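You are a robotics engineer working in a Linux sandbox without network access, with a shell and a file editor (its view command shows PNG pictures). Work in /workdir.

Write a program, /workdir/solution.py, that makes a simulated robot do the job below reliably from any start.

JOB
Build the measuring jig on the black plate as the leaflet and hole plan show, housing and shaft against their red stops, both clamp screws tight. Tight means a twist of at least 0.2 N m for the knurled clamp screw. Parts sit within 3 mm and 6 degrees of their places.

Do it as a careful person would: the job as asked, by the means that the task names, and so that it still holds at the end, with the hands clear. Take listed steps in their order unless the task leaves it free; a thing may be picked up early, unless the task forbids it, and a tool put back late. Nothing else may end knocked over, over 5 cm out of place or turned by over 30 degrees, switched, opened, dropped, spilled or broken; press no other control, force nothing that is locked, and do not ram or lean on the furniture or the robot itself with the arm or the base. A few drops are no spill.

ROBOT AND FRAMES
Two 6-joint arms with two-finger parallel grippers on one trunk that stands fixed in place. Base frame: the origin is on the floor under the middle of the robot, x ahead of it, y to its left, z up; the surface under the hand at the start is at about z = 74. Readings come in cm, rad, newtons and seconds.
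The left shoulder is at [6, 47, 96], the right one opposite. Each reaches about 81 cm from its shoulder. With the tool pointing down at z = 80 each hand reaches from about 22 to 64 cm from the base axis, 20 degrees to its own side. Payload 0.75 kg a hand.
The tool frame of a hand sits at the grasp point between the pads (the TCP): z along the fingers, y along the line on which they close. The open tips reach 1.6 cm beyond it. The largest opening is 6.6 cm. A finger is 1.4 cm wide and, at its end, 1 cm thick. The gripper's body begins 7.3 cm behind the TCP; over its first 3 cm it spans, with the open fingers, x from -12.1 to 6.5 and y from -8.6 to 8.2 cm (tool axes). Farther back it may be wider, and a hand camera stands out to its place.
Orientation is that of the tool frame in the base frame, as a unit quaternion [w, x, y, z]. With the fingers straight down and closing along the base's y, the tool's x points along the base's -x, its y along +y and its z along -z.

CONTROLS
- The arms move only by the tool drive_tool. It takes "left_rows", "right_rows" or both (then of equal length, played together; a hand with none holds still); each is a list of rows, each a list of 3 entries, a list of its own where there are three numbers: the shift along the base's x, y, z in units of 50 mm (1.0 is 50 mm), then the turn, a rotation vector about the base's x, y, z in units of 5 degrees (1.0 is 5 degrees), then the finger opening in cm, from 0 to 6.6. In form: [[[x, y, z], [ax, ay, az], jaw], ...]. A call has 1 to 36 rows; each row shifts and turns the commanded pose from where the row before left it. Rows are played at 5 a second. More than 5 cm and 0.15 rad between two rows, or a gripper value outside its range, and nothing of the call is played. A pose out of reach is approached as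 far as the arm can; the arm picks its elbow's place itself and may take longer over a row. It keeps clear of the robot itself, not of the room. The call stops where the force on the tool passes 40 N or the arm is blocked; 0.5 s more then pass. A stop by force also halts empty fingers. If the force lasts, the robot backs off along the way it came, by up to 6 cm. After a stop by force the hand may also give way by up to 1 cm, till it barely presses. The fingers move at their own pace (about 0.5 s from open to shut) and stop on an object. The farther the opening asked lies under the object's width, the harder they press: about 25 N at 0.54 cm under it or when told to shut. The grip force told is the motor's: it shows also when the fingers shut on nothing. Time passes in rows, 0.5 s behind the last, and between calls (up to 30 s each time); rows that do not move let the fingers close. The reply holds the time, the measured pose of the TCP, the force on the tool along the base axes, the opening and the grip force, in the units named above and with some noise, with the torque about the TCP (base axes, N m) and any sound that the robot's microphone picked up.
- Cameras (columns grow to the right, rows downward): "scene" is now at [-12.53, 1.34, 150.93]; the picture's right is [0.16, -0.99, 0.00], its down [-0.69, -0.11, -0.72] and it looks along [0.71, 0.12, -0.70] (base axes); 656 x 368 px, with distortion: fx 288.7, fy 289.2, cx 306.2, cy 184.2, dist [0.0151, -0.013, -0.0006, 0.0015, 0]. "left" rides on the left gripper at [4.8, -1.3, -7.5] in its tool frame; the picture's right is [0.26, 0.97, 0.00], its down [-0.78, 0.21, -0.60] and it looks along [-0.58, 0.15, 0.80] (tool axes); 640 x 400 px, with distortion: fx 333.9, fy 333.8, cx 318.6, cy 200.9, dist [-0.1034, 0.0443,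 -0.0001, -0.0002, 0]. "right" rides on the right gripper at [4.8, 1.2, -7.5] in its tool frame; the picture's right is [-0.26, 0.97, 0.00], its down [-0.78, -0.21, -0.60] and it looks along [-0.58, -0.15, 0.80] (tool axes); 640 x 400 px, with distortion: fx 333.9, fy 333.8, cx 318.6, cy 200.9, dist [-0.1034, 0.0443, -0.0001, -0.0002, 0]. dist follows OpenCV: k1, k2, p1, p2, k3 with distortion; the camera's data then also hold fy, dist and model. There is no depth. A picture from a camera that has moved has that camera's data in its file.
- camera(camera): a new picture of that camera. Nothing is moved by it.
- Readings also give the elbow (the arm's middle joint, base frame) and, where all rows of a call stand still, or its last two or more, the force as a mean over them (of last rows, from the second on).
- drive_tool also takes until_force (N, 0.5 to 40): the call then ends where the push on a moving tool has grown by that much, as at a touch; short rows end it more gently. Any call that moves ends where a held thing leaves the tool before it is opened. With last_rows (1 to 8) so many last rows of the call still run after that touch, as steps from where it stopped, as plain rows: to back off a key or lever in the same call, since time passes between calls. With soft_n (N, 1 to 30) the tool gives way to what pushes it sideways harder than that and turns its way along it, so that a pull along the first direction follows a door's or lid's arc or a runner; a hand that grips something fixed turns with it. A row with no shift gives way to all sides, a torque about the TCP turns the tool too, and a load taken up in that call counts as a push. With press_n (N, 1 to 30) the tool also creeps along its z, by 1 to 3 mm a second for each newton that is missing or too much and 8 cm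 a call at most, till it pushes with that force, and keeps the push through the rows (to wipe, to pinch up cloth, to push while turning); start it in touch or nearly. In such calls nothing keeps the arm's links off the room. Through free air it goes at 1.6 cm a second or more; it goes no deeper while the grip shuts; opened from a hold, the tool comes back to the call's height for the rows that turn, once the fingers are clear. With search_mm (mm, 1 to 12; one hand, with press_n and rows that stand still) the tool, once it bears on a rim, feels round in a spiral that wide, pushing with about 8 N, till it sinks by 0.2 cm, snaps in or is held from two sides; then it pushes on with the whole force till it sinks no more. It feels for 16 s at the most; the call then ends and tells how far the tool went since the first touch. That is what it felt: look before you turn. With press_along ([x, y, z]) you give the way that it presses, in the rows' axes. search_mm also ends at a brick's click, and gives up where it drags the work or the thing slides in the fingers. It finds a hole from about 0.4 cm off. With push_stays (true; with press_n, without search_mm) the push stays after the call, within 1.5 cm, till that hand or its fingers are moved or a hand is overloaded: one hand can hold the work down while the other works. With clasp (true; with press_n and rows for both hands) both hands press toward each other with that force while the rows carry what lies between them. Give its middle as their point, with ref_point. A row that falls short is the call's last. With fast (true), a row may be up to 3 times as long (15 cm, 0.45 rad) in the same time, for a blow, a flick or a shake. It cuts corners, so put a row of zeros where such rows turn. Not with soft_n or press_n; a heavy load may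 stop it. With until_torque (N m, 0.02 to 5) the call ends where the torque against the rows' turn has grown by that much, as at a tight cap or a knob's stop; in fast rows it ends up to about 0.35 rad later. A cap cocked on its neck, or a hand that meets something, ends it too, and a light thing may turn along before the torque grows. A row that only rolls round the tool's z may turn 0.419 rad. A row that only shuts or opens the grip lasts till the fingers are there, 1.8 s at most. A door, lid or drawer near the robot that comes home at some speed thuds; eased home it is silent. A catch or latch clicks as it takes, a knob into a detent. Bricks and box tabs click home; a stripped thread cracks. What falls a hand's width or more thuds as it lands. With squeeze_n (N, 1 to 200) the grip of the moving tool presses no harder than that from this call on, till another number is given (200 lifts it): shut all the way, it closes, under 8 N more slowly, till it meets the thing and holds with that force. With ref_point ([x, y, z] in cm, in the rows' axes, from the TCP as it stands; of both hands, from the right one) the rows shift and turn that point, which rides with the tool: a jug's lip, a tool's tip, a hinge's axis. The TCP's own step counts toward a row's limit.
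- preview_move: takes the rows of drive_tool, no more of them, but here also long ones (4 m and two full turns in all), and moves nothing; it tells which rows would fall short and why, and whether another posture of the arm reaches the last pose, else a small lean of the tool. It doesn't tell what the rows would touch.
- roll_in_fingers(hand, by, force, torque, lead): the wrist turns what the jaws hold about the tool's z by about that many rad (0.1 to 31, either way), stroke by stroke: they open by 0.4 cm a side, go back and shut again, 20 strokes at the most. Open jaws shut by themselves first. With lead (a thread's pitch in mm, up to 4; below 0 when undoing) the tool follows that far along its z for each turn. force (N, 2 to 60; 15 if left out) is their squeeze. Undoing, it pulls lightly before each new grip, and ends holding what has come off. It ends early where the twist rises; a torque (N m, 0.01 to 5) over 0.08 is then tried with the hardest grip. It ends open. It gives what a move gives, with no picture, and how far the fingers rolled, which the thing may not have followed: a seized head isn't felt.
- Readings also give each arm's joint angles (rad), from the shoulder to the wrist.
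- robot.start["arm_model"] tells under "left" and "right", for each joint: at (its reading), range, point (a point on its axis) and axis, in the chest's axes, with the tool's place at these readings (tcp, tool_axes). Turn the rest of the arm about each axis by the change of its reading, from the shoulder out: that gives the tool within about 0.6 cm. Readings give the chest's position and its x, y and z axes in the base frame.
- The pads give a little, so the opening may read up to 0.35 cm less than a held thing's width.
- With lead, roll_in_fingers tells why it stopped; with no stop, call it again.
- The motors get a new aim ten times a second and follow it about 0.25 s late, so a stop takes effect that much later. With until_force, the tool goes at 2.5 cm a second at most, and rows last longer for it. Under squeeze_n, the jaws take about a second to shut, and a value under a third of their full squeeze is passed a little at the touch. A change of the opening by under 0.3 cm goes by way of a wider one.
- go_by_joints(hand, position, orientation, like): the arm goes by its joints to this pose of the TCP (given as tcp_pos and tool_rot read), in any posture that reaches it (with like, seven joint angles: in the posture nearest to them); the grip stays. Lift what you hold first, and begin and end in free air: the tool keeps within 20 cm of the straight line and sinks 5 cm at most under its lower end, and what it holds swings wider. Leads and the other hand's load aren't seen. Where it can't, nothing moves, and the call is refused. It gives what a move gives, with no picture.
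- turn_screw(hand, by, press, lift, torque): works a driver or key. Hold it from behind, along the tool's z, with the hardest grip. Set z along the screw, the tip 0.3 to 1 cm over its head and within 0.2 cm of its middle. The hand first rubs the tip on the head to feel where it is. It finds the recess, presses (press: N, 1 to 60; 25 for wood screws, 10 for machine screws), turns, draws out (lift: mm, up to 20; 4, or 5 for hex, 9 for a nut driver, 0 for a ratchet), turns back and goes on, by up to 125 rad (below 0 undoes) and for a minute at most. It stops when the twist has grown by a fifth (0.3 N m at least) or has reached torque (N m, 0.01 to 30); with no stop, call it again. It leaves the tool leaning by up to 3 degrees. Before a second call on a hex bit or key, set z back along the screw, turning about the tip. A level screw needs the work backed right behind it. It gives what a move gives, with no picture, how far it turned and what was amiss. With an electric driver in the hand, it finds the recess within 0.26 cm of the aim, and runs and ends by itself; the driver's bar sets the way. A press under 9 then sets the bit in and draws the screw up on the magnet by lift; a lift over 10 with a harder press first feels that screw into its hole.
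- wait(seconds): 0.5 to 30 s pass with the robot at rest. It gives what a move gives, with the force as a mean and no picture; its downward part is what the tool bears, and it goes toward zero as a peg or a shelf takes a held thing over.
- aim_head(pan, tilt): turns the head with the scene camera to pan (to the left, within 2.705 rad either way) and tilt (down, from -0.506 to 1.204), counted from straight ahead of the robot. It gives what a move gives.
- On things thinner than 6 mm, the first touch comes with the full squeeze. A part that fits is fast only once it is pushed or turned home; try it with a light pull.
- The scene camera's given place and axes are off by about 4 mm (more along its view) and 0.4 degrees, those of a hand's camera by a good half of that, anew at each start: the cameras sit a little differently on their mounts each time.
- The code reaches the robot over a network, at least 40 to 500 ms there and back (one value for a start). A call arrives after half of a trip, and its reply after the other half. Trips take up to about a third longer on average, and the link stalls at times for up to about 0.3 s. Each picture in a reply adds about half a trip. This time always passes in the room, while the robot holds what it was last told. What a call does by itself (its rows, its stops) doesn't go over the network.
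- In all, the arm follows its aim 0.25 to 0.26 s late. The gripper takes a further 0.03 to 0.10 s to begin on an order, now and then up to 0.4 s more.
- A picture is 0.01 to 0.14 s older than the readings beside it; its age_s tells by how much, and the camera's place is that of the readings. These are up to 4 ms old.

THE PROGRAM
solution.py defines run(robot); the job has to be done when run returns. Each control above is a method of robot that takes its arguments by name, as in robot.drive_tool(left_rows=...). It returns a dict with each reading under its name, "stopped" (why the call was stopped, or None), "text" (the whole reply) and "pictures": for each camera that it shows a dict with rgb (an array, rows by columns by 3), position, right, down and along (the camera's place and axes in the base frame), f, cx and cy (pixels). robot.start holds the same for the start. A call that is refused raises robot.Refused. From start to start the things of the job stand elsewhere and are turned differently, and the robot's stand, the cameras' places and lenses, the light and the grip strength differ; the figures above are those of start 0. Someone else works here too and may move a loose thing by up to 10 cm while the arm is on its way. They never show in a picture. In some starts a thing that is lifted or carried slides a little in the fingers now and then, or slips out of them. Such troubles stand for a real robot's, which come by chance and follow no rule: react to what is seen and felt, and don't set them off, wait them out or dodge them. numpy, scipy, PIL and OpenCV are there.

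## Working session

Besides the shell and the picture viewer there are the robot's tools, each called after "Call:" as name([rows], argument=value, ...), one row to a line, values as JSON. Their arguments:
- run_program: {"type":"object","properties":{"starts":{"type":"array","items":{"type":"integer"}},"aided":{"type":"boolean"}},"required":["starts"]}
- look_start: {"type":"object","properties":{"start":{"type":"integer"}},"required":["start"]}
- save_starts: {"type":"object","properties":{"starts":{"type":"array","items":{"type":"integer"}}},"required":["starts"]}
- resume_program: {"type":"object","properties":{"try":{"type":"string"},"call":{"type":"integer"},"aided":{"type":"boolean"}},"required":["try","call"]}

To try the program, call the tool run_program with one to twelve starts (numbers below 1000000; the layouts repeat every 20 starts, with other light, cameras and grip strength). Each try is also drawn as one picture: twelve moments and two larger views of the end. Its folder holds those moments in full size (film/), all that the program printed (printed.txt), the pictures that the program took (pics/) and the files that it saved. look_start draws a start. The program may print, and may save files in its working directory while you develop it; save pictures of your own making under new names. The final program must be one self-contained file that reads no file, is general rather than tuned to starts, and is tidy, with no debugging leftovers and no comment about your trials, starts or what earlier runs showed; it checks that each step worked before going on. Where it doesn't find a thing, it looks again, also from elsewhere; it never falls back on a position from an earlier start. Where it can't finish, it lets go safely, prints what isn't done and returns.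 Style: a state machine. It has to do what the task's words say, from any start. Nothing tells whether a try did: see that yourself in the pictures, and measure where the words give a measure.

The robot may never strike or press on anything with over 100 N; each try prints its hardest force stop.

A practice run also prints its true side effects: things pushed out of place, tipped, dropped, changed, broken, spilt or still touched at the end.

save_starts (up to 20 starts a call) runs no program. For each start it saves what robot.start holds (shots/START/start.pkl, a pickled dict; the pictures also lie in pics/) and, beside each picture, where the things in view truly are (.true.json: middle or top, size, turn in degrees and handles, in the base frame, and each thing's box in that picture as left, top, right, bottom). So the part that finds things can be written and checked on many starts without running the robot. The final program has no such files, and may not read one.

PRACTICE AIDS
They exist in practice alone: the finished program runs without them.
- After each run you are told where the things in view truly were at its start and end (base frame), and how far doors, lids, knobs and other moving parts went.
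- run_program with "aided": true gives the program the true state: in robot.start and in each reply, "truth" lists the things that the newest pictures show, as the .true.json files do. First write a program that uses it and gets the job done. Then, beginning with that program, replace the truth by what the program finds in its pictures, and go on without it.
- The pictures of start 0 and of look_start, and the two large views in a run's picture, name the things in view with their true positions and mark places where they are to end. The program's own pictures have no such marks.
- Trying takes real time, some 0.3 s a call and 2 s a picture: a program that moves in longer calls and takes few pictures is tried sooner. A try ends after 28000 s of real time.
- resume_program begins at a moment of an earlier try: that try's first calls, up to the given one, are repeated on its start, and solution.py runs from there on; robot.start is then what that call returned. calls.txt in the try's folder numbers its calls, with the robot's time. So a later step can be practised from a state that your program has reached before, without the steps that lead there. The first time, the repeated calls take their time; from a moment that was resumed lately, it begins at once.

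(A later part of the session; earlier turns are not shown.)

```bash
cd /workdir; cat src/s35_fit.py src/s40_scene.py src/s42_kinds.py
```

```text
# ---------------------------------------------------------------------------------------------
# Fitting shapes to the edges in pictures
# ---------------------------------------------------------------------------------------------

def ramp(values, low, high):
    return np.clip((values - low) / (high - low), 0, 1)


def hidden(bodies, eye, points, grow=0.05):
    """Which points have one of the (shape, pose) bodies between them and the eye."""
    covered = np.zeros(len(points), bool)
    for shape, pose in bodies:
        local = apply(inverse(pose), np.vstack([eye, points]))
        sight = local[1:] - local[0]
        nearest = np.clip(sight @ (shape.centre - local[0]) / (sight * sight).sum(1), 0, 1)
        near = length(local[0] + nearest[:, None] * sight - shape.centre) < shape.radius + grow
        if near.any():
            covered[near] |= shape.entry(local[0], sight[near], grow) < 1 - (3 * grow + 0.1) / length(sight[near])
    return covered


class View(Camera):
    """A picture; `fingers` are the bodies of the hand that took it, and `slack` is how far (cm) the
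    picture may be out of line with others."""

    def __init__(self, picture, pose, fingers=(), slack=0.04):
        super().__init__(picture, pose)
        self.rgb, self.fingers, self.slack = picture['rgb'], list(fingers), slack
        self.grey = cv2.cvtColor(self.rgb, cv2.COLOR_RGB2GRAY).astype(np.float32)
        self.smooth = cv2.GaussianBlur(self.rgb.astype(np.float32), (0, 0), 0.7)

    def shows(self, points, bodies=(), margin=3):
        seen = self.inside(self.pixels(points), margin)
        seen[seen] = ~(hidden(self.fingers, place(self.pose), points[seen], 0.1)
                       | hidden(bodies, place(self.pose), points[seen]))
        return seen

    def contrast(self, profiles):
        """Strength of the steps along colour profiles; a change of hue counts more than one of shade."""
        mean = profiles.mean(-2, keepdims=True) + 12
        steps = (profiles[..., 2:, :] - profiles[..., :-2, :]) / length(mean)[..., None]
        shade = (steps * unit(mean)).sum(-1)
        return np.sqrt(shade ** 2 + 6 * np.maximum((steps * steps).sum(-1) - shade ** 2, 0))


class HandView(View):
    """A picture from a hand's camera. It follows later changes of the arm's calibration."""

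    def __init__(self, arm):
        self.picture = arm.robot.camera(camera=arm.side)['pictures'][arm.side]
        arm.joints = backward(inverse(arm.shoulder) @ camera_pose(self.picture) @ inverse(arm.mount))
        self.arm, self.joints, self.opening = arm, arm.joints, arm.opening
        super().__init__(self.picture, np.eye(4))
        self.update()

    def update(self):
        self.tool = self.arm.tool(self.joints)
        self.pose, self.fingers = self.tool @ self.arm.lens(), finger_bodies(self.tool, self.opening)


class Edges:
    """The edge points of a posed shape that one view shows."""

    def __init__(self, view, shape, pose, bodies):
        index, across, outline = shape.edges(apply(inverse(pose), place(view.pose)[None])[0])
        seen = view.shows(apply(pose, shape.points[index]), bodies)
        index, self.view, self.outline = index[seen], view, outline[seen]
        self.points, self.across = shape.points[index], across[seen]
        sight = unit(apply(pose, self.points) - place(view.pose))
        self.lengths = shape.lengths[index] * length(np.cross(shape.tangents[index] @ pose[:3, :3].T, sight))
        self.weights = self.lengths * np.where(self.outline, 1.0, 0.5)
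        self.offset = np.zeros(3)

    def search(self, pose, reach):
        """For each point: where it is, the way across, how far that way (cm) the likeliest edge
        lies, that edge's strength from 0 to 1, and the size of a pixel."""
        points, across = apply(pose, self.points) + self.offset, self.across @ pose[:3, :3].T
        pixels = self.view.pixels(points)
        way = (self.view.pixels(points + 0.01 * across) - pixels) / 0.01
        pixel = 1 / np.maximum(length(way), 1e-3)
        way *= pixel[:, None]
        spread = max(reach / np.median(pixel), 1.3)
        steps = np.arange(-int(2 * spread) - 2, int(2 * spread) + 3)
        line = pixels[:, None] + steps[:, None] * way[:, None]
        sideways = way[:, None, ::-1] * [1.5, -1.5]
        profiles = sample(self.view.smooth, np.array([line - sideways, line, line + sideways]))
        strength = self.view.contrast(profiles.mean(0))
        middle = strength[:, 1:-1]
        peaks = (middle >= strength[:, :-2]) & (middle > strength[:, 2:])
        merit = peaks * middle / (middle + 0.15) * np.exp(-0.5 * (steps[2:-2] / spread) ** 2)
        best, rows = merit.argmax(1), np.arange(len(points))
        found = steps[best + 2] + peak_offset(*(strength[rows, best + k] for k in range(3)))
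        return points, across, found * pixel, ramp(middle[rows, best], 0.03, 0.14) * peaks[rows, best], pixel


def fit(shape, pose, views, spread, bodies=(), reaches=(0.3, 0.2, 0.12, 0.07, 0.05), prior=None, pivot=None):
    """Move the pose onto the edges in the views, within `spread` (3 cm, 3 rad; outer axes) of the
    prior at the shape's pivot. Returns the pose, the share of its edges that are there, and their length."""
    middle = shift(*(shape.centre if pivot is None else pivot))
    prior = (pose if prior is None else prior) @ middle
    offsets = np.zeros((len(views), 3))
    for stage, reach in enumerate(reaches):
        if stage % 2 == 0:
            sets = [Edges(view, shape, pose, bodies) for view in views]
        rates, misses, weights, sizes = [], [], [], []
        for k, edges in enumerate(sets):
            if len(edges.points):
                edges.offset = offsets[k]
                points, across, found, strength, pixel = edges.search(pose, reach)
                rate = np.zeros((len(points), 6 + offsets.size))
                rate[:, :6] = np.c_[across, np.cross(points - place(pose @ middle), across)]
                rate[:, 6 + 3 * k:9 + 3 * k] = across
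                rates.append(rate), misses.append(found), sizes.append(np.hypot(0.02, 0.45 * pixel))
                weights.append(np.c_[edges.weights, strength])
        if not rates:
            return pose, 0.0, 0.0
        rates, misses, (weights, strength), sizes = np.vstack(rates), np.hstack(misses), np.vstack(weights).T, np.hstack(sizes)
        stiffness = 1 / np.r_[spread, np.repeat([view.slack for view in views], 3)] ** 2
        pull = np.r_[gap(pose @ middle, prior), -offsets.ravel()]
        step = np.zeros(len(pull))
        for scale in (1.0, 0.6, 0.4, 0.4):
            outlying = ((misses - rates @ step) / np.maximum(scale * reach, 1.3 * sizes)) ** 2
            trust = weights * strength / sizes ** 2 / (1 + outlying) ** 2
            step = np.linalg.solve(rates.T * trust @ rates + np.diag(stiffness), rates.T @ (trust * misses) + stiffness * pull)
        pose = nudged(pose @ middle, step[:6]) @ inverse(middle)
        offsets += step[6:].reshape(-1, 3)
    support = strength * np.exp(-0.5 * ((misses - rates @ step) / (2 * sizes)) ** 2)
    return pose, (weights @ support) / weights.sum(), weights.sum()


# ---------------------------------------------------------------------------------------------
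# Colours, and the large things in the head camera's picture
# ---------------------------------------------------------------------------------------------

def chroma(view):
    """Logarithms of red and of blue against green, and the brightness."""
    logs = np.log(view.smooth + 8)
    return logs[..., 0] - logs[..., 1], logs[..., 2] - logs[..., 1], view.smooth.mean(-1)


def table_cover(view):
    """How surely each pixel shows the table's teal mat."""
    red, blue, _ = chroma(view)
    return ramp(-red, 0.22, 0.36) * ramp(-np.abs(blue), -0.42, -0.28)


def seen_as(view, image):
    """The function that tells what the image, a map of the view, holds at points in space."""
    return lambda points: sample(image.astype(np.float32), view.pixels(points))


def best_pose(poses, probes):
    """The pose, among or close to these, at which each set of probe points gets most from its function."""
    for step in (None, 0.5, 0.2):
        if step:
            moves = grid(*[np.arange(-3, 4) * step] * 3)
            poses = best @ shift(moves[:, 0], moves[:, 1]) @ turn(Z, moves[:, 2] * 2 * DEG)
        scores = np.ones(len(poses))
        for points, function in probes:
            scores = scores * function(apply(poses, points)).mean(-1)
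            keep = np.argsort(-scores)[:len(poses) // 4 + 300]
            poses, scores = poses[keep], scores[keep]
        best = poses[0]
    return best, scores[0]


def frame_points(half_x, half_y, count):
    """Points round a rectangle."""
    along = np.linspace(-1, 1, count)
    return np.vstack([grid(along, [-1, 1], [0]), grid([-1, 1], along[1:-1], [0])]) * [half_x, half_y, 0]


def poses_on_table(height):
    spots = grid(np.arange(26, 96, 1.5), np.arange(-60, 61, 1.5), np.arange(-30, 31, 5))
    return shift(spots[:, 0], spots[:, 1], height) @ turn(Z, spots[:, 2] * DEG)


def find_plate(view, table_height):
    """The plate's pose in the view's frame: a dark rectangle with the mat around it. None if unsure."""
    mat, brightness = table_cover(view), chroma(view)[2]
    dark = (1 - mat) * ramp(-brightness / np.median(brightness[mat > 0.5]), -1.7, -1.1)
    probes = [(frame_points(10.6, 19, 4) + [-0.6, 0, -1], mat), (grid([-4.5, 1.5, 4.5], np.arange(-10.5, 11, 6), [0]), dark),
              (frame_points(7.6, 15.4, 9), 1 - mat), (frame_points(9.8, 17.8, 9) + [-0.8, 0, 0], mat)]
    pose, score = best_pose(poses_on_table(table_height - TABLE), [(points, seen_as(view, image)) for points, image in probes])
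    return pose if score > 0.25 else None


def find_sheets(view, plate):
    """The poses of the leaflet and the hole plan: pale borders that lean back behind the plate."""
    mat, (red, blue, brightness) = table_cover(view), chroma(view)
    pale = ramp(-np.hypot(red, blue), -0.35, -0.2) * ramp(brightness / np.median(brightness[mat > 0.5]), 0.7, 1.1)
    face = turn(Y, -60 * DEG) @ shift(x=14.85)
    probes = [(grid([-1.6], np.linspace(-19, 19, 7), [0]), mat), (apply(face, frame_points(14.0, 20.2, 7)), pale),
              (apply(face, frame_points(15.9, 22.0, 7)), 1 - pale), (apply(face, grid([-13.8, -9, -3], np.linspace(-19, 19, 7), [0])), 1 - mat)]
    poses, sheets = poses_on_table(plate[Z, 3] + TABLE), []
    poses = poses[poses[:, X, 3] > plate[X, 3] + 6]
    for _ in range(2):
        pose, score = best_pose(poses, [(points, seen_as(view, image)) for points, image in probes])
        if score > 0.25:
            sheets.append(pose)
        poses = poses[length(place(poses) - place(pose)) > 30]
    return sheets


def bare_mat(views):
    """A map of where any of the views shows the mat itself."""
    def cover(spots):
        spots = np.c_[spots, np.full(len(spots), TABLE)]
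        return np.max([seen_as(view, table_cover(view))(spots) * view.inside(view.pixels(spots))
                       * (unit(spots - place(view.pose))[:, Z] < -0.35) for view in views], 0)

    bare = Lookup(cover, [-45, -90], [65, 90], 0.4)
    bare.values = cv2.morphologyEx(bare.values, cv2.MORPH_OPEN, np.ones((3, 3)))
    return bare


def mat_outline(bare, known):
    """Corners (x, y) of the mat, as far as it is known or the map shows it."""
    cover = cv2.morphologyEx(np.uint8(bare.values > 0.5), cv2.MORPH_OPEN, np.ones((5, 5)))
    _, labels, stats, _ = cv2.connectedComponentsWithStats(cover)
    areas = stats[1:, cv2.CC_STAT_AREA]
    points = np.vstack([known, bare.points[np.isin(labels, 1 + np.nonzero(areas > 0.1 * areas.max(initial=0))[0]).ravel()]])
    return points[ConvexHull(points).vertices]


def within(outline, points, margin):
    planes = ConvexHull(outline).equations
    return (planes[:, :2] @ points[:, :2].T + planes[:, 2:]).max(0) < -margin


def settle_sheet(pose, bare):
    """Move a sheet to where the bare mat ends before it and beside it."""
    def rim(offset):
        return np.vstack([grid([-offset], np.linspace(-20, 20, 21), [0]), grid([1, 2, 3, 4], [-21 - offset, 21 + offset], [0])])

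    moves = grid(np.arange(-3, 3.1, 0.75), np.arange(-3, 3.1, 0.75), np.arange(-10, 11, 2.5) * DEG)
    probes = [(np.vstack([rim(0.4), rim(1.0)]), lambda points: 0.5 + bare(points)),
              (np.vstack([rim(-0.4), rim(-1.0)]), lambda points: 1.1 - bare(points))]
    return best_pose(pose @ shift(moves[:, 0], moves[:, 1]) @ turn(Z, moves[:, 2]), probes)[0]


# ---------------------------------------------------------------------------------------------
# The kinds of things, the ways to hold them, and their places in the jig
# ---------------------------------------------------------------------------------------------

UPRIGHT, ON_SIDE, ON_FACE, UPSIDE_DOWN = np.eye(4), turn(Y, 90 * DEG), turn(X, 90 * DEG), turn(Y, np.pi)
FINGERS_DOWN = turn(Y, np.pi)
ROUND, HALF_TURNS = turn(Z, np.arange(0, 360, 15) * DEG), turn(Z, [0, np.pi])
RANDOM = np.random.default_rng(1)
PAD = np.array([0.25, 0.0, 1.0])
JAW_ROOM = 1.2
STOP_LEAN = 0.075
SCREW_STANDING, SCREW_SEATED, THREAD_PITCH = 4.8, 4.1, 0.125
LEANS = np.union1d(np.linspace(-135, 135, 25), [-39.5, 39.5])
STEEP = LEANS[np.abs(LEANS) < 50]


def grips(x, z, width, cost=0.0, spins=(0,), leans=LEANS, depths=slice(3)):
    """The (tool pose, width, cost) of ways to take a thing by this point of it. The fingers close
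    along its y, turned by a spin; they lean away from its z, and hold it more or less near their ends."""
    return [(shift(x, 0, z) @ turn(Z, spin * DEG) @ turn(Y, lean * DEG) @ FINGERS_DOWN @ shift(*-PAD) @ shift(z=-short),
             width, cost + risk)
            for spin in spins for lean in leans for short, risk in ((0, 0), (0.35, 0.4), (0.62, 1.2))[depths]]


class Kind:
    """`lies` are the ways in which it comes to rest, `twins` the poses in which it looks the same.
    Its `stances` are the twins and, at a cost, poses `askew` from which it rights itself."""

    def __init__(self, name, shape, colour, count, lies, twins, holds=(), spigot=0.0, mass=0.03, askew=()):
        self.name, self.shape, self.colour, self.count = name, shape, colour, count
        self.lies, self.twins, self.spigot, self.mass = lies, np.array(twins), spigot, mass
        self.round, self.loose = len(twins) > 2, len(holds) > 0
        self.stances = np.vstack([self.twins] + [self.twins @ pose for pose in askew])
        self.stance_costs = np.where(np.arange(len(self.stances)) < len(twins), 0.0, 2.5)
        points = RANDOM.uniform(shape.corners.min(0) - 1.3, shape.corners.max(0) + 1.3, (12000, 3))
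        depth = -shape.distance(points)
        self.filling = points[(depth > 0.05) & (depth < 0.4)][:90]
        self.halo = points[(depth < -0.3) & (depth > -1.0)][:90]
        self.feet = shape.skin[RANDOM.permutation(len(shape.skin))[:70]]
        holds = [hold for hold in holds if shape.distance(apply(hold[0], hand_points(hold[1] + 0.1)[0])).min() > 0]
        self.holds, self.widths, self.hold_costs = (np.array([hold[k] for hold in holds]) for k in range(3))

    def levelled(self, pose):
        """The same pose; for a round thing, turned about its axis till its y is level."""
        return pose @ turn(Z, np.arctan2(pose[Z, Y], pose[Z, X])) if self.round else pose

    def nearest_twin(self, pose, other):
        """Of the poses that look like this one, the one that is turned most like the other."""
        poses = pose @ self.twins
        best = poses[np.einsum('tij,ij->t', poses[:, :3, :3], other[:3, :3]).argmax()]
        rest = inverse(best) @ other
        return best @ turn(Z, np.arctan2(rest[Y, X] - rest[X, Y], rest[X, X] + rest[Y, Y])) if self.round else best


class Thing:
    """`seat` is the place in the jig that it has been put in, if any."""

    def __init__(self, kind, pose):
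        self.kind, self.shape, self.pose = kind, kind.shape, pose
        self.seat, self.tight, self.mishaps = None, False, 0

    def middle(self):
        return apply(self.pose, self.shape.centre[None])[0]


PIN_RACKS = Kind('pin rack', PIN_RACK, 'grey', 1, [UPRIGHT], HALF_TURNS)
SCREW_RACKS = Kind('screw rack', SCREW_RACK, 'grey', 1, [UPRIGHT], HALF_TURNS)
CRADLES = Kind('cradle', CRADLE, 'grey', 1, [UPRIGHT], HALF_TURNS)
RESTS = Kind('rest post', REST, 'blue', 3, [UPRIGHT, ON_SIDE, UPSIDE_DOWN], ROUND, grips(0, 1.2, 1.8), 1.2)
STOPS = Kind('stop pin', STOP, 'red', 4, [UPRIGHT, ON_SIDE], ROUND, grips(0, 2.0, 1.2) + grips(0, 3.3, 1.2, 0.4), 1.2)
HEELS = Kind('heel post', HEEL, 'green', 2, [UPRIGHT, ON_SIDE], ROUND, grips(0, 1.6, 1.6) + grips(0, 2.4, 1.6, 0.3), 1.2)
BALLS = Kind('reference ball', BALL, 'grey', 1, [UPRIGHT, ON_SIDE], ROUND,
             grips(0, 1.05, 1.8, leans=LEANS[np.abs(LEANS) > 30]) + grips(0, 1.05, 1.8, 1.5, leans=STEEP) + grips(0, 4.42, 2.0, 5.0), 1.2)
VEES = Kind('vee block', VEE, 'grey', 2, [UPRIGHT, ON_SIDE, ON_FACE, UPSIDE_DOWN], HALF_TURNS,
            grips(0, 1.2, 1.4) + grips(0, 1.5, 2.8, 0.2, [90]) + grips(0, 2.2, 2.8, 0.4, [90]), 1.2, 0.07)
SHAFTS = Kind('shaft', SHAFT, 'yellow', 1, [ON_SIDE], np.vstack([ROUND, UPSIDE_DOWN @ ROUND]),
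              grips(0, 0, 2.4, leans=90 + STEEP), mass=0.23)
HOUSINGS = Kind('housing', HOUSING, 'grey', 1, [UPRIGHT], [UPRIGHT],
                grips(0, 2.45, 3.5, 0, range(0, 360, 15), STEEP, slice(1)), mass=0.26)
STRAPS = Kind('strap', STRAP, 'yellow', 2, [UPRIGHT, ON_FACE], [UPRIGHT, shift(z=1) @ turn(X, np.pi)],
              sum((grips(x, 0.97, 1.8, cost, [0, 180], STEEP) for x, cost in ((2, 0), (3.1, 0.5), (0, 0.7), (-2.2, 1.5))), []),
              mass=0.08, askew=shift(z=0.5) @ turn(X, [-0.1, 0.1]) @ shift(z=-0.5))
SCREWS = Kind('clamp screw', SCREW, 'grey', 2, [turn(Y, 81 * DEG), UPSIDE_DOWN], ROUND, grips(0, 1.5, 2.6), 3.7, 0.07)
LOOKALIKES = [(PIN_RACKS,), (HOUSINGS, CRADLES, SCREW_RACKS), (STOPS,), (RESTS,), (HEELS,), (SHAFTS, STRAPS),
              (HOUSINGS, CRADLES, SCREW_RACKS), (BALLS, SCREWS, VEES)]
ALL_KINDS = list(dict.fromkeys(sum(LOOKALIKES, ())))


class Seat:
    """A pose for a thing. Its point `tip` leads the way; it enters a hole (or takes a pin) by `depth`. The
    thing comes down from `hover` above that, and in the end it is pushed along `push` against the `stops`."""

    def __init__(self, kind, pose, name, tip, depth=0.0, hover=1.2, push=(0, 0, 0), stops=()):
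        self.kind, self.pose, self.name = kind, pose, name
        self.tip, self.depth, self.hover, self.push = shift(*tip), depth, hover, np.array(push, float)
        self.stops = np.reshape([HOLES[hole] + 2.8 * UP for hole in stops], (-1, 3))

    def miss(self, pose):
        """The step from this seat to a thing's pose."""
        return gap(self.kind.nearest_twin(self.pose, pose), pose)

    def gaps(self, pose):
        """How far a thing in this pose stays from each stop; below 0 it leans on the stop."""
        return self.kind.shape.distance(apply(inverse(pose), self.stops)) - 0.6

    def takes(self, pose, slack=0.0):
        """Whether a thing in this pose sits well enough, and against the stops."""
        miss = self.miss(pose)
        return (length(miss[:3]) < 0.22 + slack and length(miss[3:]) < 4 * DEG + slack / 2
                and (np.abs(self.gaps(pose) + STOP_LEAN) < 0.11 + slack).all())

    def is_near(self, pose):
        """Whether a thing in this pose only needs a shove."""
        return len(self.stops) > 0 and (np.abs(self.miss(pose)) < [0.7, 0.7, 0.2, 0.06, 0.06, 0.14]).all()

    def bears(self, other):
        """Whether the thing in the other seat rests or leans on the thing in this one."""
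        return JIG.index(other) > JIG.index(self) and any(
            one.kind.shape.distance(apply(inverse(one.pose) @ two.pose, two.kind.shape.skin)).min() < 0.2
            for one, two in ((self, other), (other, self)))


def in_hole(kind, hole, yaw=0.0):
    return Seat(kind, shift(*HOLES[hole]) @ turn(Z, yaw * DEG), hole, (0, 0, -kind.spigot), kind.spigot)


def on_heel(hole, yaw):
    return Seat(STRAPS, shift(*HOLES[hole]) @ shift(z=3.2) @ turn(Z, yaw * DEG), hole, (3, 0, 0), 0.6)


def on_thread(hole):
    """A screw that stands on the mouth of its thread."""
    return Seat(SCREWS, shift(*HOLES[hole]) @ shift(z=SCREW_STANDING), hole, (0, 0, -SCREW_STANDING), 4.2)


# The hole plan, in the order of the leaflet's steps.
JIG = ([in_hole(RESTS, hole) for hole in ('B3', 'B5', 'C4')]
       + [in_hole(STOPS, hole) for hole in ('A3', 'A5', 'A9', 'C2')]
       + [in_hole(HEELS, hole) for hole in ('B7', 'E4')]
       + [in_hole(BALLS, 'E1'), in_hole(VEES, 'B9', 90), in_hole(VEES, 'D9', 90),
          Seat(SHAFTS, shift(0.37, -12, 3.0) @ ON_SIDE, 'the vees', (0, 0, 0), 0.0, 2.7, (1, 0, 0), ['A9']),
          Seat(HOUSINGS, shift(3.0, 4.3, 2.0) @ turn(Z, -90 * DEG), 'the rests', (0, 0, 0), 0.0, 3.0, (1, 1, 0), ['A3', 'A5', 'C2']),
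          on_heel('B6', -90), on_heel('D4', 180), on_thread('B6'), on_thread('D4')])
```

```bash
cd /workdir; cat src/s45_find.py src/s50_cell.py
```

```text
# ---------------------------------------------------------------------------------------------
# Finding things: colours in several views mark out space, shapes are laid into it, edges decide
# ---------------------------------------------------------------------------------------------

def colour_covers(view):
    """How surely each pixel shows the mat, and each of the things' colours."""
    red, blue, _ = chroma(view)
    mat = table_cover(view).astype(np.float32)

    def around(image, weight):
        small = cv2.resize(np.dstack([image * weight, weight + 1e-3]), None, fx=0.25, fy=0.25, interpolation=cv2.INTER_AREA)
        small = cv2.GaussianBlur(small, (0, 0), 7)
        return cv2.resize(small[..., 0] / small[..., 1], image.shape[::-1])

    plain = mat
    for _ in range(3):
        redder = cv2.GaussianBlur(red, (0, 0), 0.8) - around(red, plain)
        plain = mat * ramp(-np.hypot(redder * np.where(redder > 0, 1, 0.6), 0.6 * (blue - around(blue, plain))), -0.125, -0.05)
    mat = plain
    covers = {'mat': mat, 'blue': ramp(blue, 0.33, 0.5) * ramp(-red, 0.1, 0.3),
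              'red': ramp(red, 0.45, 0.7) * ramp(blue, -0.45, -0.3),
              'green': ramp(-red, 0.4, 0.6) * ramp(-blue, 0.22, 0.38),
              'yellow': ramp(red, -0.2, -0.05) * ramp(-red, -0.6, -0.4) * ramp(-blue, 0.3, 0.5)}
    covers['grey'] = np.maximum(1 - sum(covers.values()), 0)
    return covers


def depths(shape, pose, eye, rays, grow=0.0):
    """How far along each unit ray the posed shape begins."""
    eye, rays = apply(inverse(pose), eye[None])[0], rays @ pose[:3, :3]
    toward = shape.centre - eye
    near = toward @ toward - np.maximum(rays @ toward, 0) ** 2 < (shape.radius + 2 * grow) ** 2
    found = np.full(len(rays), np.inf)
    found[near] = shape.entry(eye, rays[near], grow)
    return found


def heights(bodies, spots):
    """Height of the topmost surface over each (x, y)."""
    eye = np.r_[spots.mean(0), 1e4]
    rays = unit(np.c_[spots, np.zeros(len(spots))] - eye)
    tops = [eye[Z] + rays[:, Z] * depths(shape, pose, eye, rays) for shape, pose in bodies]
    return np.max(tops + [np.full(len(spots), TABLE)], 0)


class Clues:
    """What a view shows beyond the known bodies, at half its resolution. Where one of them is the
    background (`backed`), a grey thing cannot be told from it."""

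    def __init__(self, view, mat, walls, grow=0.2):
        self.view, self.eye, self.grow = view, place(view.pose), grow
        self.shape = view.grey[::2, ::2].shape
        self.rays = view.rays(2 * grid(*map(np.arange, self.shape))[:, ::-1])
        self.covers = {colour: cover[::2, ::2].ravel() for colour, cover in colour_covers(view).items()}
        landing = self.eye + self.rays * ((TABLE - self.eye[Z]) / np.minimum(self.rays[:, Z], -1e-3))[:, None]
        self.backed = np.zeros(len(self.rays), bool)
        self.depth = np.where(within(mat, landing, 0.3), np.inf, 0)
        for (shape, pose), margin in [(body, 0.12) for body in view.fingers] + [(body, 1.0) for body in walls]:
            open_ = np.nonzero(self.depth)[0]
            self.depth[open_[np.isfinite(depths(shape, pose, self.eye, self.rays[open_], margin))]] = 0

    def explain(self, shape, pose, colour):
        """Account for a body. On a large flat top, what differs from it in brightness still counts."""
        depth = depths(shape, pose, self.eye, self.rays, self.grow)
        front = np.nonzero(depth < self.depth)[0]
        self.depth[front] = depth[front]
        self.covers[colour][front] = self.covers['grey'][front] = 0
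        self.backed[front] = True
        if shape in (PLATE, PIN_RACK, SCREW_RACK):
            self.covers['yellow'][front] *= cv2.medianBlur(np.uint8(255 * self.covers['yellow'].reshape(self.shape)), 5).ravel()[front] / 255
            local = apply(inverse(pose), self.eye + self.rays[front] * depth[front, None])
            top = shape.corners[shape.corners[:, Z] == shape.corners[:, Z].max()].max(0)
            top = front[(local[:, Z] > top[Z]) & (np.abs(local[:, :2]) < top[:2] - 0.5).all(1)]
            if len(top) > 200:
                shade = np.log(cv2.medianBlur(np.uint8(self.view.grey), 9)[::2, ::2].ravel()[top] + 8.0)
                self.backed[top] = False
                coloured = sum(self.covers[one][top] for one in ('blue', 'red', 'green', 'yellow'))
                self.covers['grey'][top] = ramp(np.abs(shade - np.median(shade)), 0.2, 0.45) * np.maximum(1 - coloured, 0)

    def weigh(self, points, colour):
        """For each point: how much this view has to say, and from -1 to 1 whether it shows the colour."""
        pixels, distance = self.view.pixels(points), length(points - self.eye.astype(points.dtype))
        inside, (columns, rows) = self.view.inside(pixels), (pixels.T / 2 + 0.5).astype(np.int32)
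        cells = inside * (rows * self.shape[1] + columns)
        weight = inside * (distance < self.depth[cells] + 2 * self.grow) * np.minimum(28 / distance, 1.2) ** 2
        verdict = 1.3 * self.covers[colour] - 0.7 * self.covers['mat'] - 0.3
        if colour == 'grey':
            weight *= 1 - 0.75 * self.backed[cells]
        else:
            verdict += 0.55 * self.covers['grey']
        return weight, verdict[cells]


def evidence(clues, points, colour):
    points, total, weights = np.asfortranarray(points, np.float32), 0.0, 0.3
    for one in clues:
        weight, verdict = one.weigh(points, colour)
        total, weights = total + weight * verdict, weights + weight
    return total / weights


def lay_into(kind, seed, field, ground):
    """The (score, pose) at which the kind best fills the field, for each way to lie and to face.
    A small thing close to a higher one may also lean or hang at any angle."""
    shape, small, found = kind.shape, kind.shape.radius < 5.3, []

    def rank(poses, feet, lie):
        if lie is not None:
            under = apply(poses, feet - shape.centre)
            poses[:, Z, 3] += (ground(under) - under[..., Z]).max(1)
        scores = field(apply(poses, kind.filling - shape.centre)).mean(1)
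        scores -= np.maximum(field(apply(poses, kind.halo - shape.centre)), 0).mean(1)
        scores -= 0.08 if lie is None else 0.15 * length(poses[:, Z, :3] - lie[Z, :3])
        order = np.argsort(-scores)
        return poses[order], scores[order]

    def improve(poses, feet, lie):
        lean = 0.2 * (small and feet is kind.feet)
        for spread in (1.0, 1.0, 0.6, 0.4, 0.2) if lie is not None and small else (1.4, 1.0, 1.0, 0.7, 0.5, 0.4, 0.3, 0.2, 0.1):
            poses = np.repeat(poses[:8], 24, 0)
            moves = RANDOM.normal(size=(len(poses), 6)) * spread * np.r_[np.full(3, 0.1 * shape.radius), lean, lean, 0.2]
            moves[::24], moves[::2, 3:5], moves[::3, 5] = 0, 0, 0
            poses[:, :3, 3] += moves[:, :3]
            poses[:, :3, :3] = Rotation.from_rotvec(moves[:, 3:]).as_matrix() @ poses[:, :3, :3]
            poses, scores = rank(poses, feet, lie)
        return scores[0], poses[0] @ shift(*-shape.centre)

    ways = [(lie, kind.feet) for lie in kind.lies]
    if kind.spigot and ground(seed) > TABLE + 1.5:
        ways.append((UPRIGHT, kind.feet[kind.feet[:, Z] > shape.corners[:, Z].min() + kind.spigot - 0.02]))
    filled = field.points[(field.values.ravel() > 0.6 * field.values.max()) & (length(field.points[:, :2] - seed) < 2)]
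    if small and ground.values.max() > TABLE + 1 and len(filled):
        ways.append((None, kind.feet))
    for lie, feet in ways:
        if lie is None:
            poses = shift(*RANDOM.choice(filled, 2000).T)
            poses[:, :3, :3] = Rotation.from_quat(RANDOM.normal(size=(2000, 4))).as_matrix()
            poses = poses @ shift(*(shape.centre - RANDOM.choice(kind.filling, 2000)).T)
        else:
            steps = np.linspace(-0.6, 0.6, 7) * min(shape.radius, 6)
            spots = grid(steps, steps, [0] if abs(lie[Z, Z]) == 1 and len(kind.twins) > 2 else np.arange(0, 360, 15) * DEG)
            poses = shift(seed[X] + spots[:, 0], seed[Y] + spots[:, 1]) @ turn(Z, spots[:, 2]) @ lie
        poses, scores = rank(poses, feet, lie)
        poses = poses[scores > max(scores[0] - 0.3, -0.1)]
        for _ in range(4):
            if len(poses):
                alike = np.einsum('pij,tij->pt', poses[:, :3, :3], poses[0, :3, :3] @ kind.twins[:, :3, :3]).max(1) > 2.2
                found.append(improve(poses[alike], feet, lie))
                poses = poses[~alike]
    return found


def recognise(kinds, seed, clues, bodies):
    """The likeliest (merit, thing) of these kinds around the seed."""
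    reach = max(kind.shape.radius + 0.6 * min(kind.shape.radius, 6) for kind in kinds) + 0.5
    step = max(0.17, reach / 36)
    ground = Lookup(lambda spots: heights(bodies, spots), seed[:2] - reach, seed[:2] + reach, step)
    probes = np.c_[seed[:2] + min(reach / 3, 3) * grid([-1, 0, 1], [-1, 0, 1]), np.full(9, ground(seed) + 1.2)]
    says = np.array([one.weigh(probes, 'grey')[0].sum() for one in clues])
    clues = [clues[k] for k in np.argsort(-says)[:6] if says[k] > 0.5]
    if not clues:
        return 0.0, None
    field = Lookup(lambda points: evidence(clues, points, kinds[0].colour) * (points[:, Z] > ground(points) - step / 2),
                   np.r_[seed[:2] - reach, TABLE - step], np.r_[seed[:2] + reach, min(ground.values.max() + 7, 8)], step)
    guesses = sorted([(score, pose, kind) for kind in kinds for score, pose in lay_into(kind, seed, field, ground)],
                     key=lambda guess: -guess[0])
    guesses = [guess for guess in guesses[:10] if guess[0] > max(0.1, guesses[0][0] - 0.25)]
    views, results = [one.view for one in clues], []
    for stage, count in enumerate((10, 3)):
        results = []
        for score, pose, kind in guesses[:count]:
            lean = 0.004 if kind.shape.radius > 5.3 else 0.08
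            reaches = (0.3, 0.2, 0.12, 0.08) if stage else np.geomspace(0.3 + 0.08 * kind.shape.radius, 0.2, 4 if lean > 0.01 else 8)
            pose, support, extent = fit(kind.shape, pose, views[:3 + 2 * stage], (0.4, 0.4, 0.15, lean, lean, 0.3), bodies, reaches)
            DEBUG and print('      ', kind.name, seed, '%.2f %.2f %.0f' % (score, support, extent), place(pose), pose[2, :3], stage)
            results.append((support * extent / (extent + 3) + 0.25 * score, score, pose, kind))
        results.sort(key=lambda result: -result[0])
        guesses = [result[1:] for result in results if result[0] > max(0.45, results[0][0] - 0.15)]
    return (results[0][0], Thing(results[0][3], results[0][2])) if results else (0.0, None)


def find_things(clues, known, centre, reach):
    """The things within reach of the centre that the clues show and that are not known yet, and
    the places where something shows that is not recognised."""
    things, doubts = list(known), []

    def missing(kinds):
        return [kind for kind in kinds if sum(thing.kind is kind for thing in things) < kind.count]

    def taken(seed, among):
        return any(thing.shape.distance(apply(inverse(thing.pose), np.r_[seed, thing.middle()[Z]][None]))[0] < 0.5
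                   for thing in among if thing.kind is not PIN_RACKS)

    for one in clues:
        one.explain(PLATE, UPRIGHT, 'grey')
        for thing in things:
            one.explain(thing.shape, thing.pose, thing.kind.colour)
    for group in LOOKALIKES:
        if not missing(group):
            continue
        bodies = [(PLATE, UPRIGHT)] + [(thing.shape, thing.pose) for thing in things]
        ground = Lookup(lambda spots: heights(bodies, spots), centre - reach, centre + reach, 0.6)
        blur = 0.3 * group[0].shape.radius / ground.step
        strength = np.max([evidence(clues, np.c_[ground.points, ground.values.ravel() + lift], group[0].colour)
                           for lift in (0.6, 1.9, 3.6, 5.6)[:4 if SCREWS in group else 2]], 0).reshape(ground.size)
        strength = ramp(strength, 0.2, 0.6)
        strength = cv2.GaussianBlur(strength, (0, 0), blur) - cv2.GaussianBlur(strength, (0, 0), 3.5 * blur)
        DEBUG and MAPS.append(strength)
        peaks = np.nonzero(((strength == cv2.dilate(strength, np.ones((5, 5)))) & (strength > 0.08)).ravel())[0]
        for seed in ground.points[peaks[np.argsort(-strength.ravel()[peaks])][:sum(kind.count for kind in missing(group)) + 4]]:
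            if missing(group) and not taken(seed, [thing for thing in things if thing.kind in group]):
                for _ in range(3):
                    merit, thing = recognise(missing(group), seed, clues, bodies)
                    if not 0.3 < merit < 0.66 or thing.shape.radius < 5.3:
                        break
                if merit > 0.66:
                    things.append(thing)
                    bodies.append((thing.shape, thing.pose))
                    for one in clues:
                        one.explain(thing.shape, thing.pose, thing.kind.colour)
                else:
                    doubts.append((merit, seed, group))
        if missing([PIN_RACKS]):
            break
    doubts = [seed for _, seed, group in sorted(doubts, key=lambda doubt: -doubt[0])
              if missing(group) and not taken(seed, things)]
    return things[len(known):], doubts
DEBUG = False; MAPS = []
def LOG(*a): print(*a)


# ---------------------------------------------------------------------------------------------
# The robot among the things: safe ways and good places to look from
# ---------------------------------------------------------------------------------------------

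TABLE_HEIGHT = 74.0
SKY = 9.0
PARKED = np.array([0.0, -0.15, 2.1, 0.0, 1.19, 0.0])


def headings():
    """Orientations of the tool to look with, for an arm that reaches out along x."""
    angles = np.vstack([grid([0], [0], np.arange(0, 360, 40)),
                        grid([0, -50, 50, -100, 100], [22, 42], np.arange(0, 360, 40))]) * DEG
    return turn(Z, angles[:, 0]) @ turn(Y, -angles[:, 1]) @ FINGERS_DOWN @ turn(Z, angles[:, 2] + angles[:, 0])


HEADINGS = headings()


def within_limits(joints, margin=0.0):
    return ((joints >= JOINT_LOW + margin) & (joints <= JOINT_HIGH - margin)).all(-1)


def joint_path(arm, stations):
    """Readings from one station to the next, a row apart; slower toward the end."""
    path = []
    for start, end in zip(stations[:-1], stations[1:]):
        probe = arm.tool(np.linspace(start, end, 6))
        steps = gap(probe[:-1], probe[1:])
        count = max(length(steps[:, :3]).sum() / 3.8, length(steps[:, 3:]).sum() / 0.125, np.abs(end - start).max() / 0.15)
        path += list(np.linspace(start, end, int(count) + 2)[1:])
    before = path[-2] if len(path) > 1 else stations[0]
    return np.array(path[:-1] + [0.3 * before + 0.7 * path[-1], path[-1]])


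class Cell:
    """Only one arm is out at a time; the other is parked over its own side of the table."""

    def __init__(self, robot):
        self.robot = robot
        self.arms = [Arm(robot, side) for side in ('left', 'right')]
        for arm in self.arms:
            arm.base = shift(z=TABLE - TABLE_HEIGHT)
        self.calibration, self.working = None, None
        self.sheets, self.things, self.views = [], [], []
        self.mat, self.seen_mat, self.lost = None, PLATE.corners[:, :2], None

    def bodies(self, but=None):
        return bodies_of(thing for thing in self.things if thing is not but)

    def walls(self, arm):
        """What stands higher than the work."""
        base = self.arms[0].base
        bodies = [(SHEET, pose) for pose in self.sheets] + [(DECK, base)] + [(TURRET, base @ one.shoulder) for one in self.arms]
        return bodies + [(PARKED_ARM, base @ one.shoulder) for one in self.arms if one is not arm]

    def outline(self, arm):
        """Points of the hand and of what it holds, and the room that they need."""
        points, needs = hand_points(arm.opening)
        if arm.held is None:
            return points, needs
        skin = apply(arm.grip, arm.held.shape.skin[::3])
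        return np.vstack([points, skin]), np.r_[needs, np.full(len(skin), 0.1)]

    def rise(self, arm):
        """Lift the hand above the work: straight up, or else from the shoulder."""
        missing = SKY - apply(arm.tool(), self.outline(arm)[0])[:, Z].min()
        if missing > 1.0:
            path = arm.line(shift(z=missing) @ arm.tool(), 1.5)
            if not within_limits(path, -0.08).all():
                path = np.linspace(arm.joints, arm.joints - [0, missing / 40, 0, 0, 0, 0], len(path) + 1)[1:]
            arm.insist(arm.follow(path, learn=False) or not arm.reply['stopped'])

    def travel(self, arm, goal):
        """Go to these readings through the free air above the work."""
        if self.working not in (None, arm):
            self.park(self.working)
        self.working = arm
        self.rise(arm)
        if not arm.aim_known:
            arm.find_aim()
        points, needs = self.outline(arm)
        ends = np.array([arm.joints, goal])
        raised, folded = ends - [0, 0.17, 0, 0, 0, 0], ends.copy()
        folded[:, 1:3] = PARKED[1:3] - [0.1, 0.2]
        ways = []
        for vias in ([], raised[:1], raised[1:], raised, folded[:1], folded[1:], folded):
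            path = joint_path(arm, [ends[0], *vias, goal])
            room = clearance(arm.tool(np.vstack([ends[0], path])), points, needs + 1.5, self.walls(arm), SKY - 2.5)
            ways.append((min(room.min() - min(room[0], room[-1], 0) + 0.4, 0), -len(ways), path))
            if ways[-1][0] == 0:
                break
        shortfall, _, path = max(ways, key=lambda way: way[:2])
        if shortfall < -1.2:
            raise Setback('no free way for the %s arm' % arm.side)
        arm.insist(arm.follow(path))

    def park(self, arm):
        self.working = arm
        arm.trim = np.zeros(6)
        self.travel(arm, PARKED)
        self.working = None

    def draw_back(self):
        """From the start poses: fold each arm toward its own shoulder first, then swing it out."""
        for arm in self.arms:
            arm.find_aim()
            arm.follow(joint_path(arm, [arm.joints, np.r_[arm.joints[0], PARKED[1:]] - [0, 0.05, 0.1, 0, 0, 0]]), learn=False)
        for arm in self.arms:
            self.park(arm)

    def head_view(self, base):
        picture = self.robot.camera(camera='scene')['pictures']['scene']
        return View(picture, base @ camera_pose(picture))

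    def find_work(self):
        """Find the plate, the sheets and the mat with the head camera, make the plate the world, and
        calibrate both arms on it."""
        for pan, tilt in ((0, 0.8), (0.3, 0.72), (-0.3, 0.72), (0, 0.6), (0, 0.95)):
            self.robot.aim_head(pan=pan, tilt=tilt)
            view = self.head_view(np.eye(4))
            plate = find_plate(view, TABLE_HEIGHT)
            sheets = [] if plate is None else find_sheets(view, plate)
            if len(sheets) == 2:
                break
        else:
            raise Setback('the plate and its sheets do not show')
        self.calibration, self.views = Calibration(self.arms, inverse(plate)), []
        for arm in self.arms:
            self.sheets = [arm.base @ sheet for sheet in sheets]
            self.calibrate(arm)
        view.pose = arm.base @ view.pose
        self.sheets, self.mat = [arm.base @ sheet for sheet in sheets], mat_outline(bare_mat([view]), self.seen_mat)

    def viewpoints(self, arm, targets, distance, margin=0.0):
        """Readings from which the hand's camera looks down at one of the targets from about that far."""
        away = targets - place(arm.foot(arm.base, arm.errors))
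        tools = (turn(Z, np.arctan2(away[:, Y], away[:, X]))[:, None] @ HEADINGS).reshape(-1, 4, 4)
        cameras = tools @ arm.lens()
        along = cameras[:, :3, Z]
        tools[:, :3, 3] = np.repeat(targets, len(HEADINGS), 0) - distance * along - place(cameras)
        points, needs = (values[::4] for values in hand_points(FULL_OPENING))
        lowest = tools[:, Z, 3] + (tools[:, Z, :3] @ points.T).min(1)
        tools[:, :3, 3] += along * (np.maximum(SKY + margin - lowest, 0) / np.minimum(along[:, Z], -0.1))[:, None]
        joints = arm.joints_for(tools)
        good = within_limits(joints, 0.1) & (along[:, Z] < -0.55)
        good[good] = clearance(tools[good], points, needs + 2 + margin, self.walls(arm), TABLE - 5) > 0
        return joints[good]

    def sights(self, arm, tools, spots, opening=FULL_OPENING):
        """For each pose of the tool and each spot: how well the spot shows, and the direction to it."""
        local = apply(inverse(tools), spots)
        camera = Camera(self.robot.start['pictures'][arm.side], arm.lens())
        seen = camera.inside(camera.pixels(local), 25)
        seen[seen] = ~hidden(finger_bodies(np.eye(4), opening), place(camera.pose), local[seen], 0.3)
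        sight = spots - place(tools @ camera.pose)[:, None]
        return seen * np.minimum((22 / length(sight)) ** 2, 1.5) * ramp(-unit(sight)[..., Z], 0.35, 0.65), unit(sight)

    def look_from(self, arm, joints):
        self.travel(arm, joints)
        arm.set_jaw(FULL_OPENING, 1 if arm.opening > FULL_OPENING - 0.3 else 4)
        return HandView(arm)

    def sight_plate(self, view):
        """Add the view to the calibration if it shows the plate's rings."""
        settled = self.calibration.count(view.arm) >= 3
        guess = view.pose if settled else guess_from_lattice(view)
        found = None if guess is None else pose_from_rings(view, guess, PLAIN_HOLES, (1.0, 0.05), 8)
        if found is not None:
            self.calibration.add(view.arm, *found[:2])
            for one in self.views + [view]:
                one.update()

    def calibrate(self, arm, wanted=5):
        """Look at the plate from postures that differ as much as they can."""
        taken = []
        while self.calibration.count(arm) < wanted:
            if len(taken) == 3 * wanted:
                raise Setback('the %s camera does not find the holes of the plate' % arm.side)
            rough = self.calibration.count(arm) < 2
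            joints = self.viewpoints(arm, grid([-2, 2], [-4, 0, 4], [0]), 25 if rough else 20, 6 if rough else 1)
            quality = self.sights(arm, arm.tool(joints), PLAIN_HOLES)[0].sum(1)
            merit = np.minimum(quality / quality.max(), 1.0 if rough else 0.65) * 6 - 0.25 * length(joints - arm.joints)
            if taken:
                merit += np.minimum(length((joints[:, None] - taken) * [2, 2, 2, 1.5, 1.5, 0.7]).min(1), 2.0)
            taken.append(joints[merit.argmax()])
            view = self.look_from(arm, taken[-1])
            self.sight_plate(view)
            self.views.append(view)

    def plan_views(self, spots, count, interest=1.0, seen=1.0, arms=None, distance=27.0):
        """The (arm, readings) that add most to what the views so far, where `seen`, show of these spots."""
        targets = spots[np.unique((spots / 10).round(), axis=0, return_index=True)[1]] if len(spots) > 20 else spots.mean(0)[None]
        targets = targets + RANDOM.normal(size=targets.shape) * [1, 1, 0]
        choices = [(arm, self.viewpoints(arm, targets, distance)) for arm in arms or self.arms]
        choices = [(arm, joints[::len(joints) // 500 + 1]) for arm, joints in choices if len(joints)]
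        if not choices:
            raise Setback('there is no place to look from')
        weights, ways = map(np.concatenate, zip(*[self.sights(arm, arm.tool(joints), spots) for arm, joints in choices]))
        choices = [(arm, one) for arm, joints in choices for one in joints]
        ease = np.array([(1.0 if self.working in (None, arm) else 0.8) / (1 + 0.03 * np.abs(one[3:] - PARKED[3:]).sum())
                         for arm, one in choices])
        known = np.tile(0.08 * np.eye(3), (len(spots), 1, 1))

        def learn(weight, way):
            known[:] += weight[:, None, None] * (np.eye(3) - way[:, :, None] * way[:, None, :])

        for view in self.views:
            weight, way = self.sights(view.arm, view.tool[None], spots)
            learn(weight[0] * seen, way[0])
        chosen = []
        for _ in range(count):
            doubt = np.linalg.inv(known)
            gains = np.log1p(weights * (np.trace(doubt, 0, 1, 2) - np.einsum('csi,sij,csj->cs', ways, doubt, ways, optimize=True)))
            best = ((gains * interest).sum(1) * ease).argmax()
            learn(weights[best], ways[best])
            chosen.append(choices[best])
        return sorted(chosen, key=lambda choice: (choice[0] is not self.working, choice[0].side, abs(choice[1][0])))

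    def open_mat(self, step):
        """Points over the mat, a little beyond its seen edges, that lie before the sheets and in reach."""
        spots = grid(np.arange(-40, 50, step), np.arange(-80, 80, step), [TABLE + 1])
        good = within(self.mat, spots, -1)
        good &= np.min([length(spots - place(arm.base @ arm.shoulder)) for arm in self.arms], 0) < 78
        for sheet in self.sheets:
            local = apply(inverse(sheet), spots)
            good &= (local[:, X] < -1) | ((np.abs(local[:, Y]) > 22) & (local[:, X] < 4))
        return spots[good]

    def glance(self, spots):
        """How much each spot calls for a closer look, judged by the head camera."""
        if self.working:
            self.park(self.working)
        view = self.head_view(self.arms[0].base)
        clues = Clues(view, self.mat, self.walls(None), 1.0)
        for shape, pose in self.bodies():
            clues.explain(shape, pose, 'grey')
        around = (spots[:, None] + grid(*[np.linspace(-2, 2, 9)] * 2, [0])).reshape(-1, 3)
        weight, bare = clues.weigh(around, 'mat')[0], seen_as(view, table_cover(view))(around)
        clear = weight * (hidden(self.bodies(), place(view.pose), around, 1.0) == 0) > 0
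        strange = ((bare < 0.5) * clear).reshape(len(spots), -1).sum(1)
        return 0.02 + 0.25 * (1 - clear.reshape(len(spots), -1).mean(1)) + np.interp(strange, [0, 4, 50, 81], [0, 1, 1, 0.3])

    def forget(self, thing):
        """The thing has to be found anew; most likely it is near where it was."""
        self.things.remove(thing)
        self.lost = thing

    def lacking(self, kinds):
        return [kind for kind in kinds if sum(thing.kind is kind for thing in self.things) < kind.count]

    def search(self, kinds, near=None, rounds=6):
        """Look until all things of these kinds are known: first around a place, if one is given, then
        everywhere, and again from other sides where something shows that isn't recognised."""
        doubts = []
        for attempt in range(rounds):
            spots, centre, reach = self.open_mat(3.5), np.zeros(2), np.array([45.0, 75.0])
            if near is not None and attempt < 2:
                spots, centre, reach = spots[length(spots[:, :2] - near[:2]) < 13], near[:2], 18.0
                interest, count = 1 / (1 + (length(spots[:, :2] - centre) / 7) ** 2), 2
            else:
                interest, count = self.glance(spots), 3 if self.things else 10
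            doubtful = np.any([length(spots[:, :2] - doubt) < 3 for doubt in doubts[:3]] + [np.zeros(len(spots), bool)], 0)
            plan = self.plan_views(spots, count, interest + 2 * doubtful, 1 - 0.8 * doubtful, distance=24 if doubts else 27)
            self.views += [self.look_from(arm, joints) for arm, joints in plan]
            if not self.things:
                bare = bare_mat(self.views)
                self.sheets = [settle_sheet(sheet, bare) for sheet in self.sheets]
            self.seen_mat = mat_outline(bare_mat(self.views), self.seen_mat)
            clues = [Clues(view, self.seen_mat, self.walls(view.arm)) for view in self.views]
            found, doubts = find_things(clues, self.things, centre, reach)
            self.things += found
            LOG('search', attempt, len(self.views), [kind.name for kind in self.lacking(kinds)], np.array(doubts[:4]).round().tolist())
            if not self.lacking(kinds):
                return
        raise Setback('not found: ' + ', '.join(kind.name for kind in self.lacking(kinds)))
```

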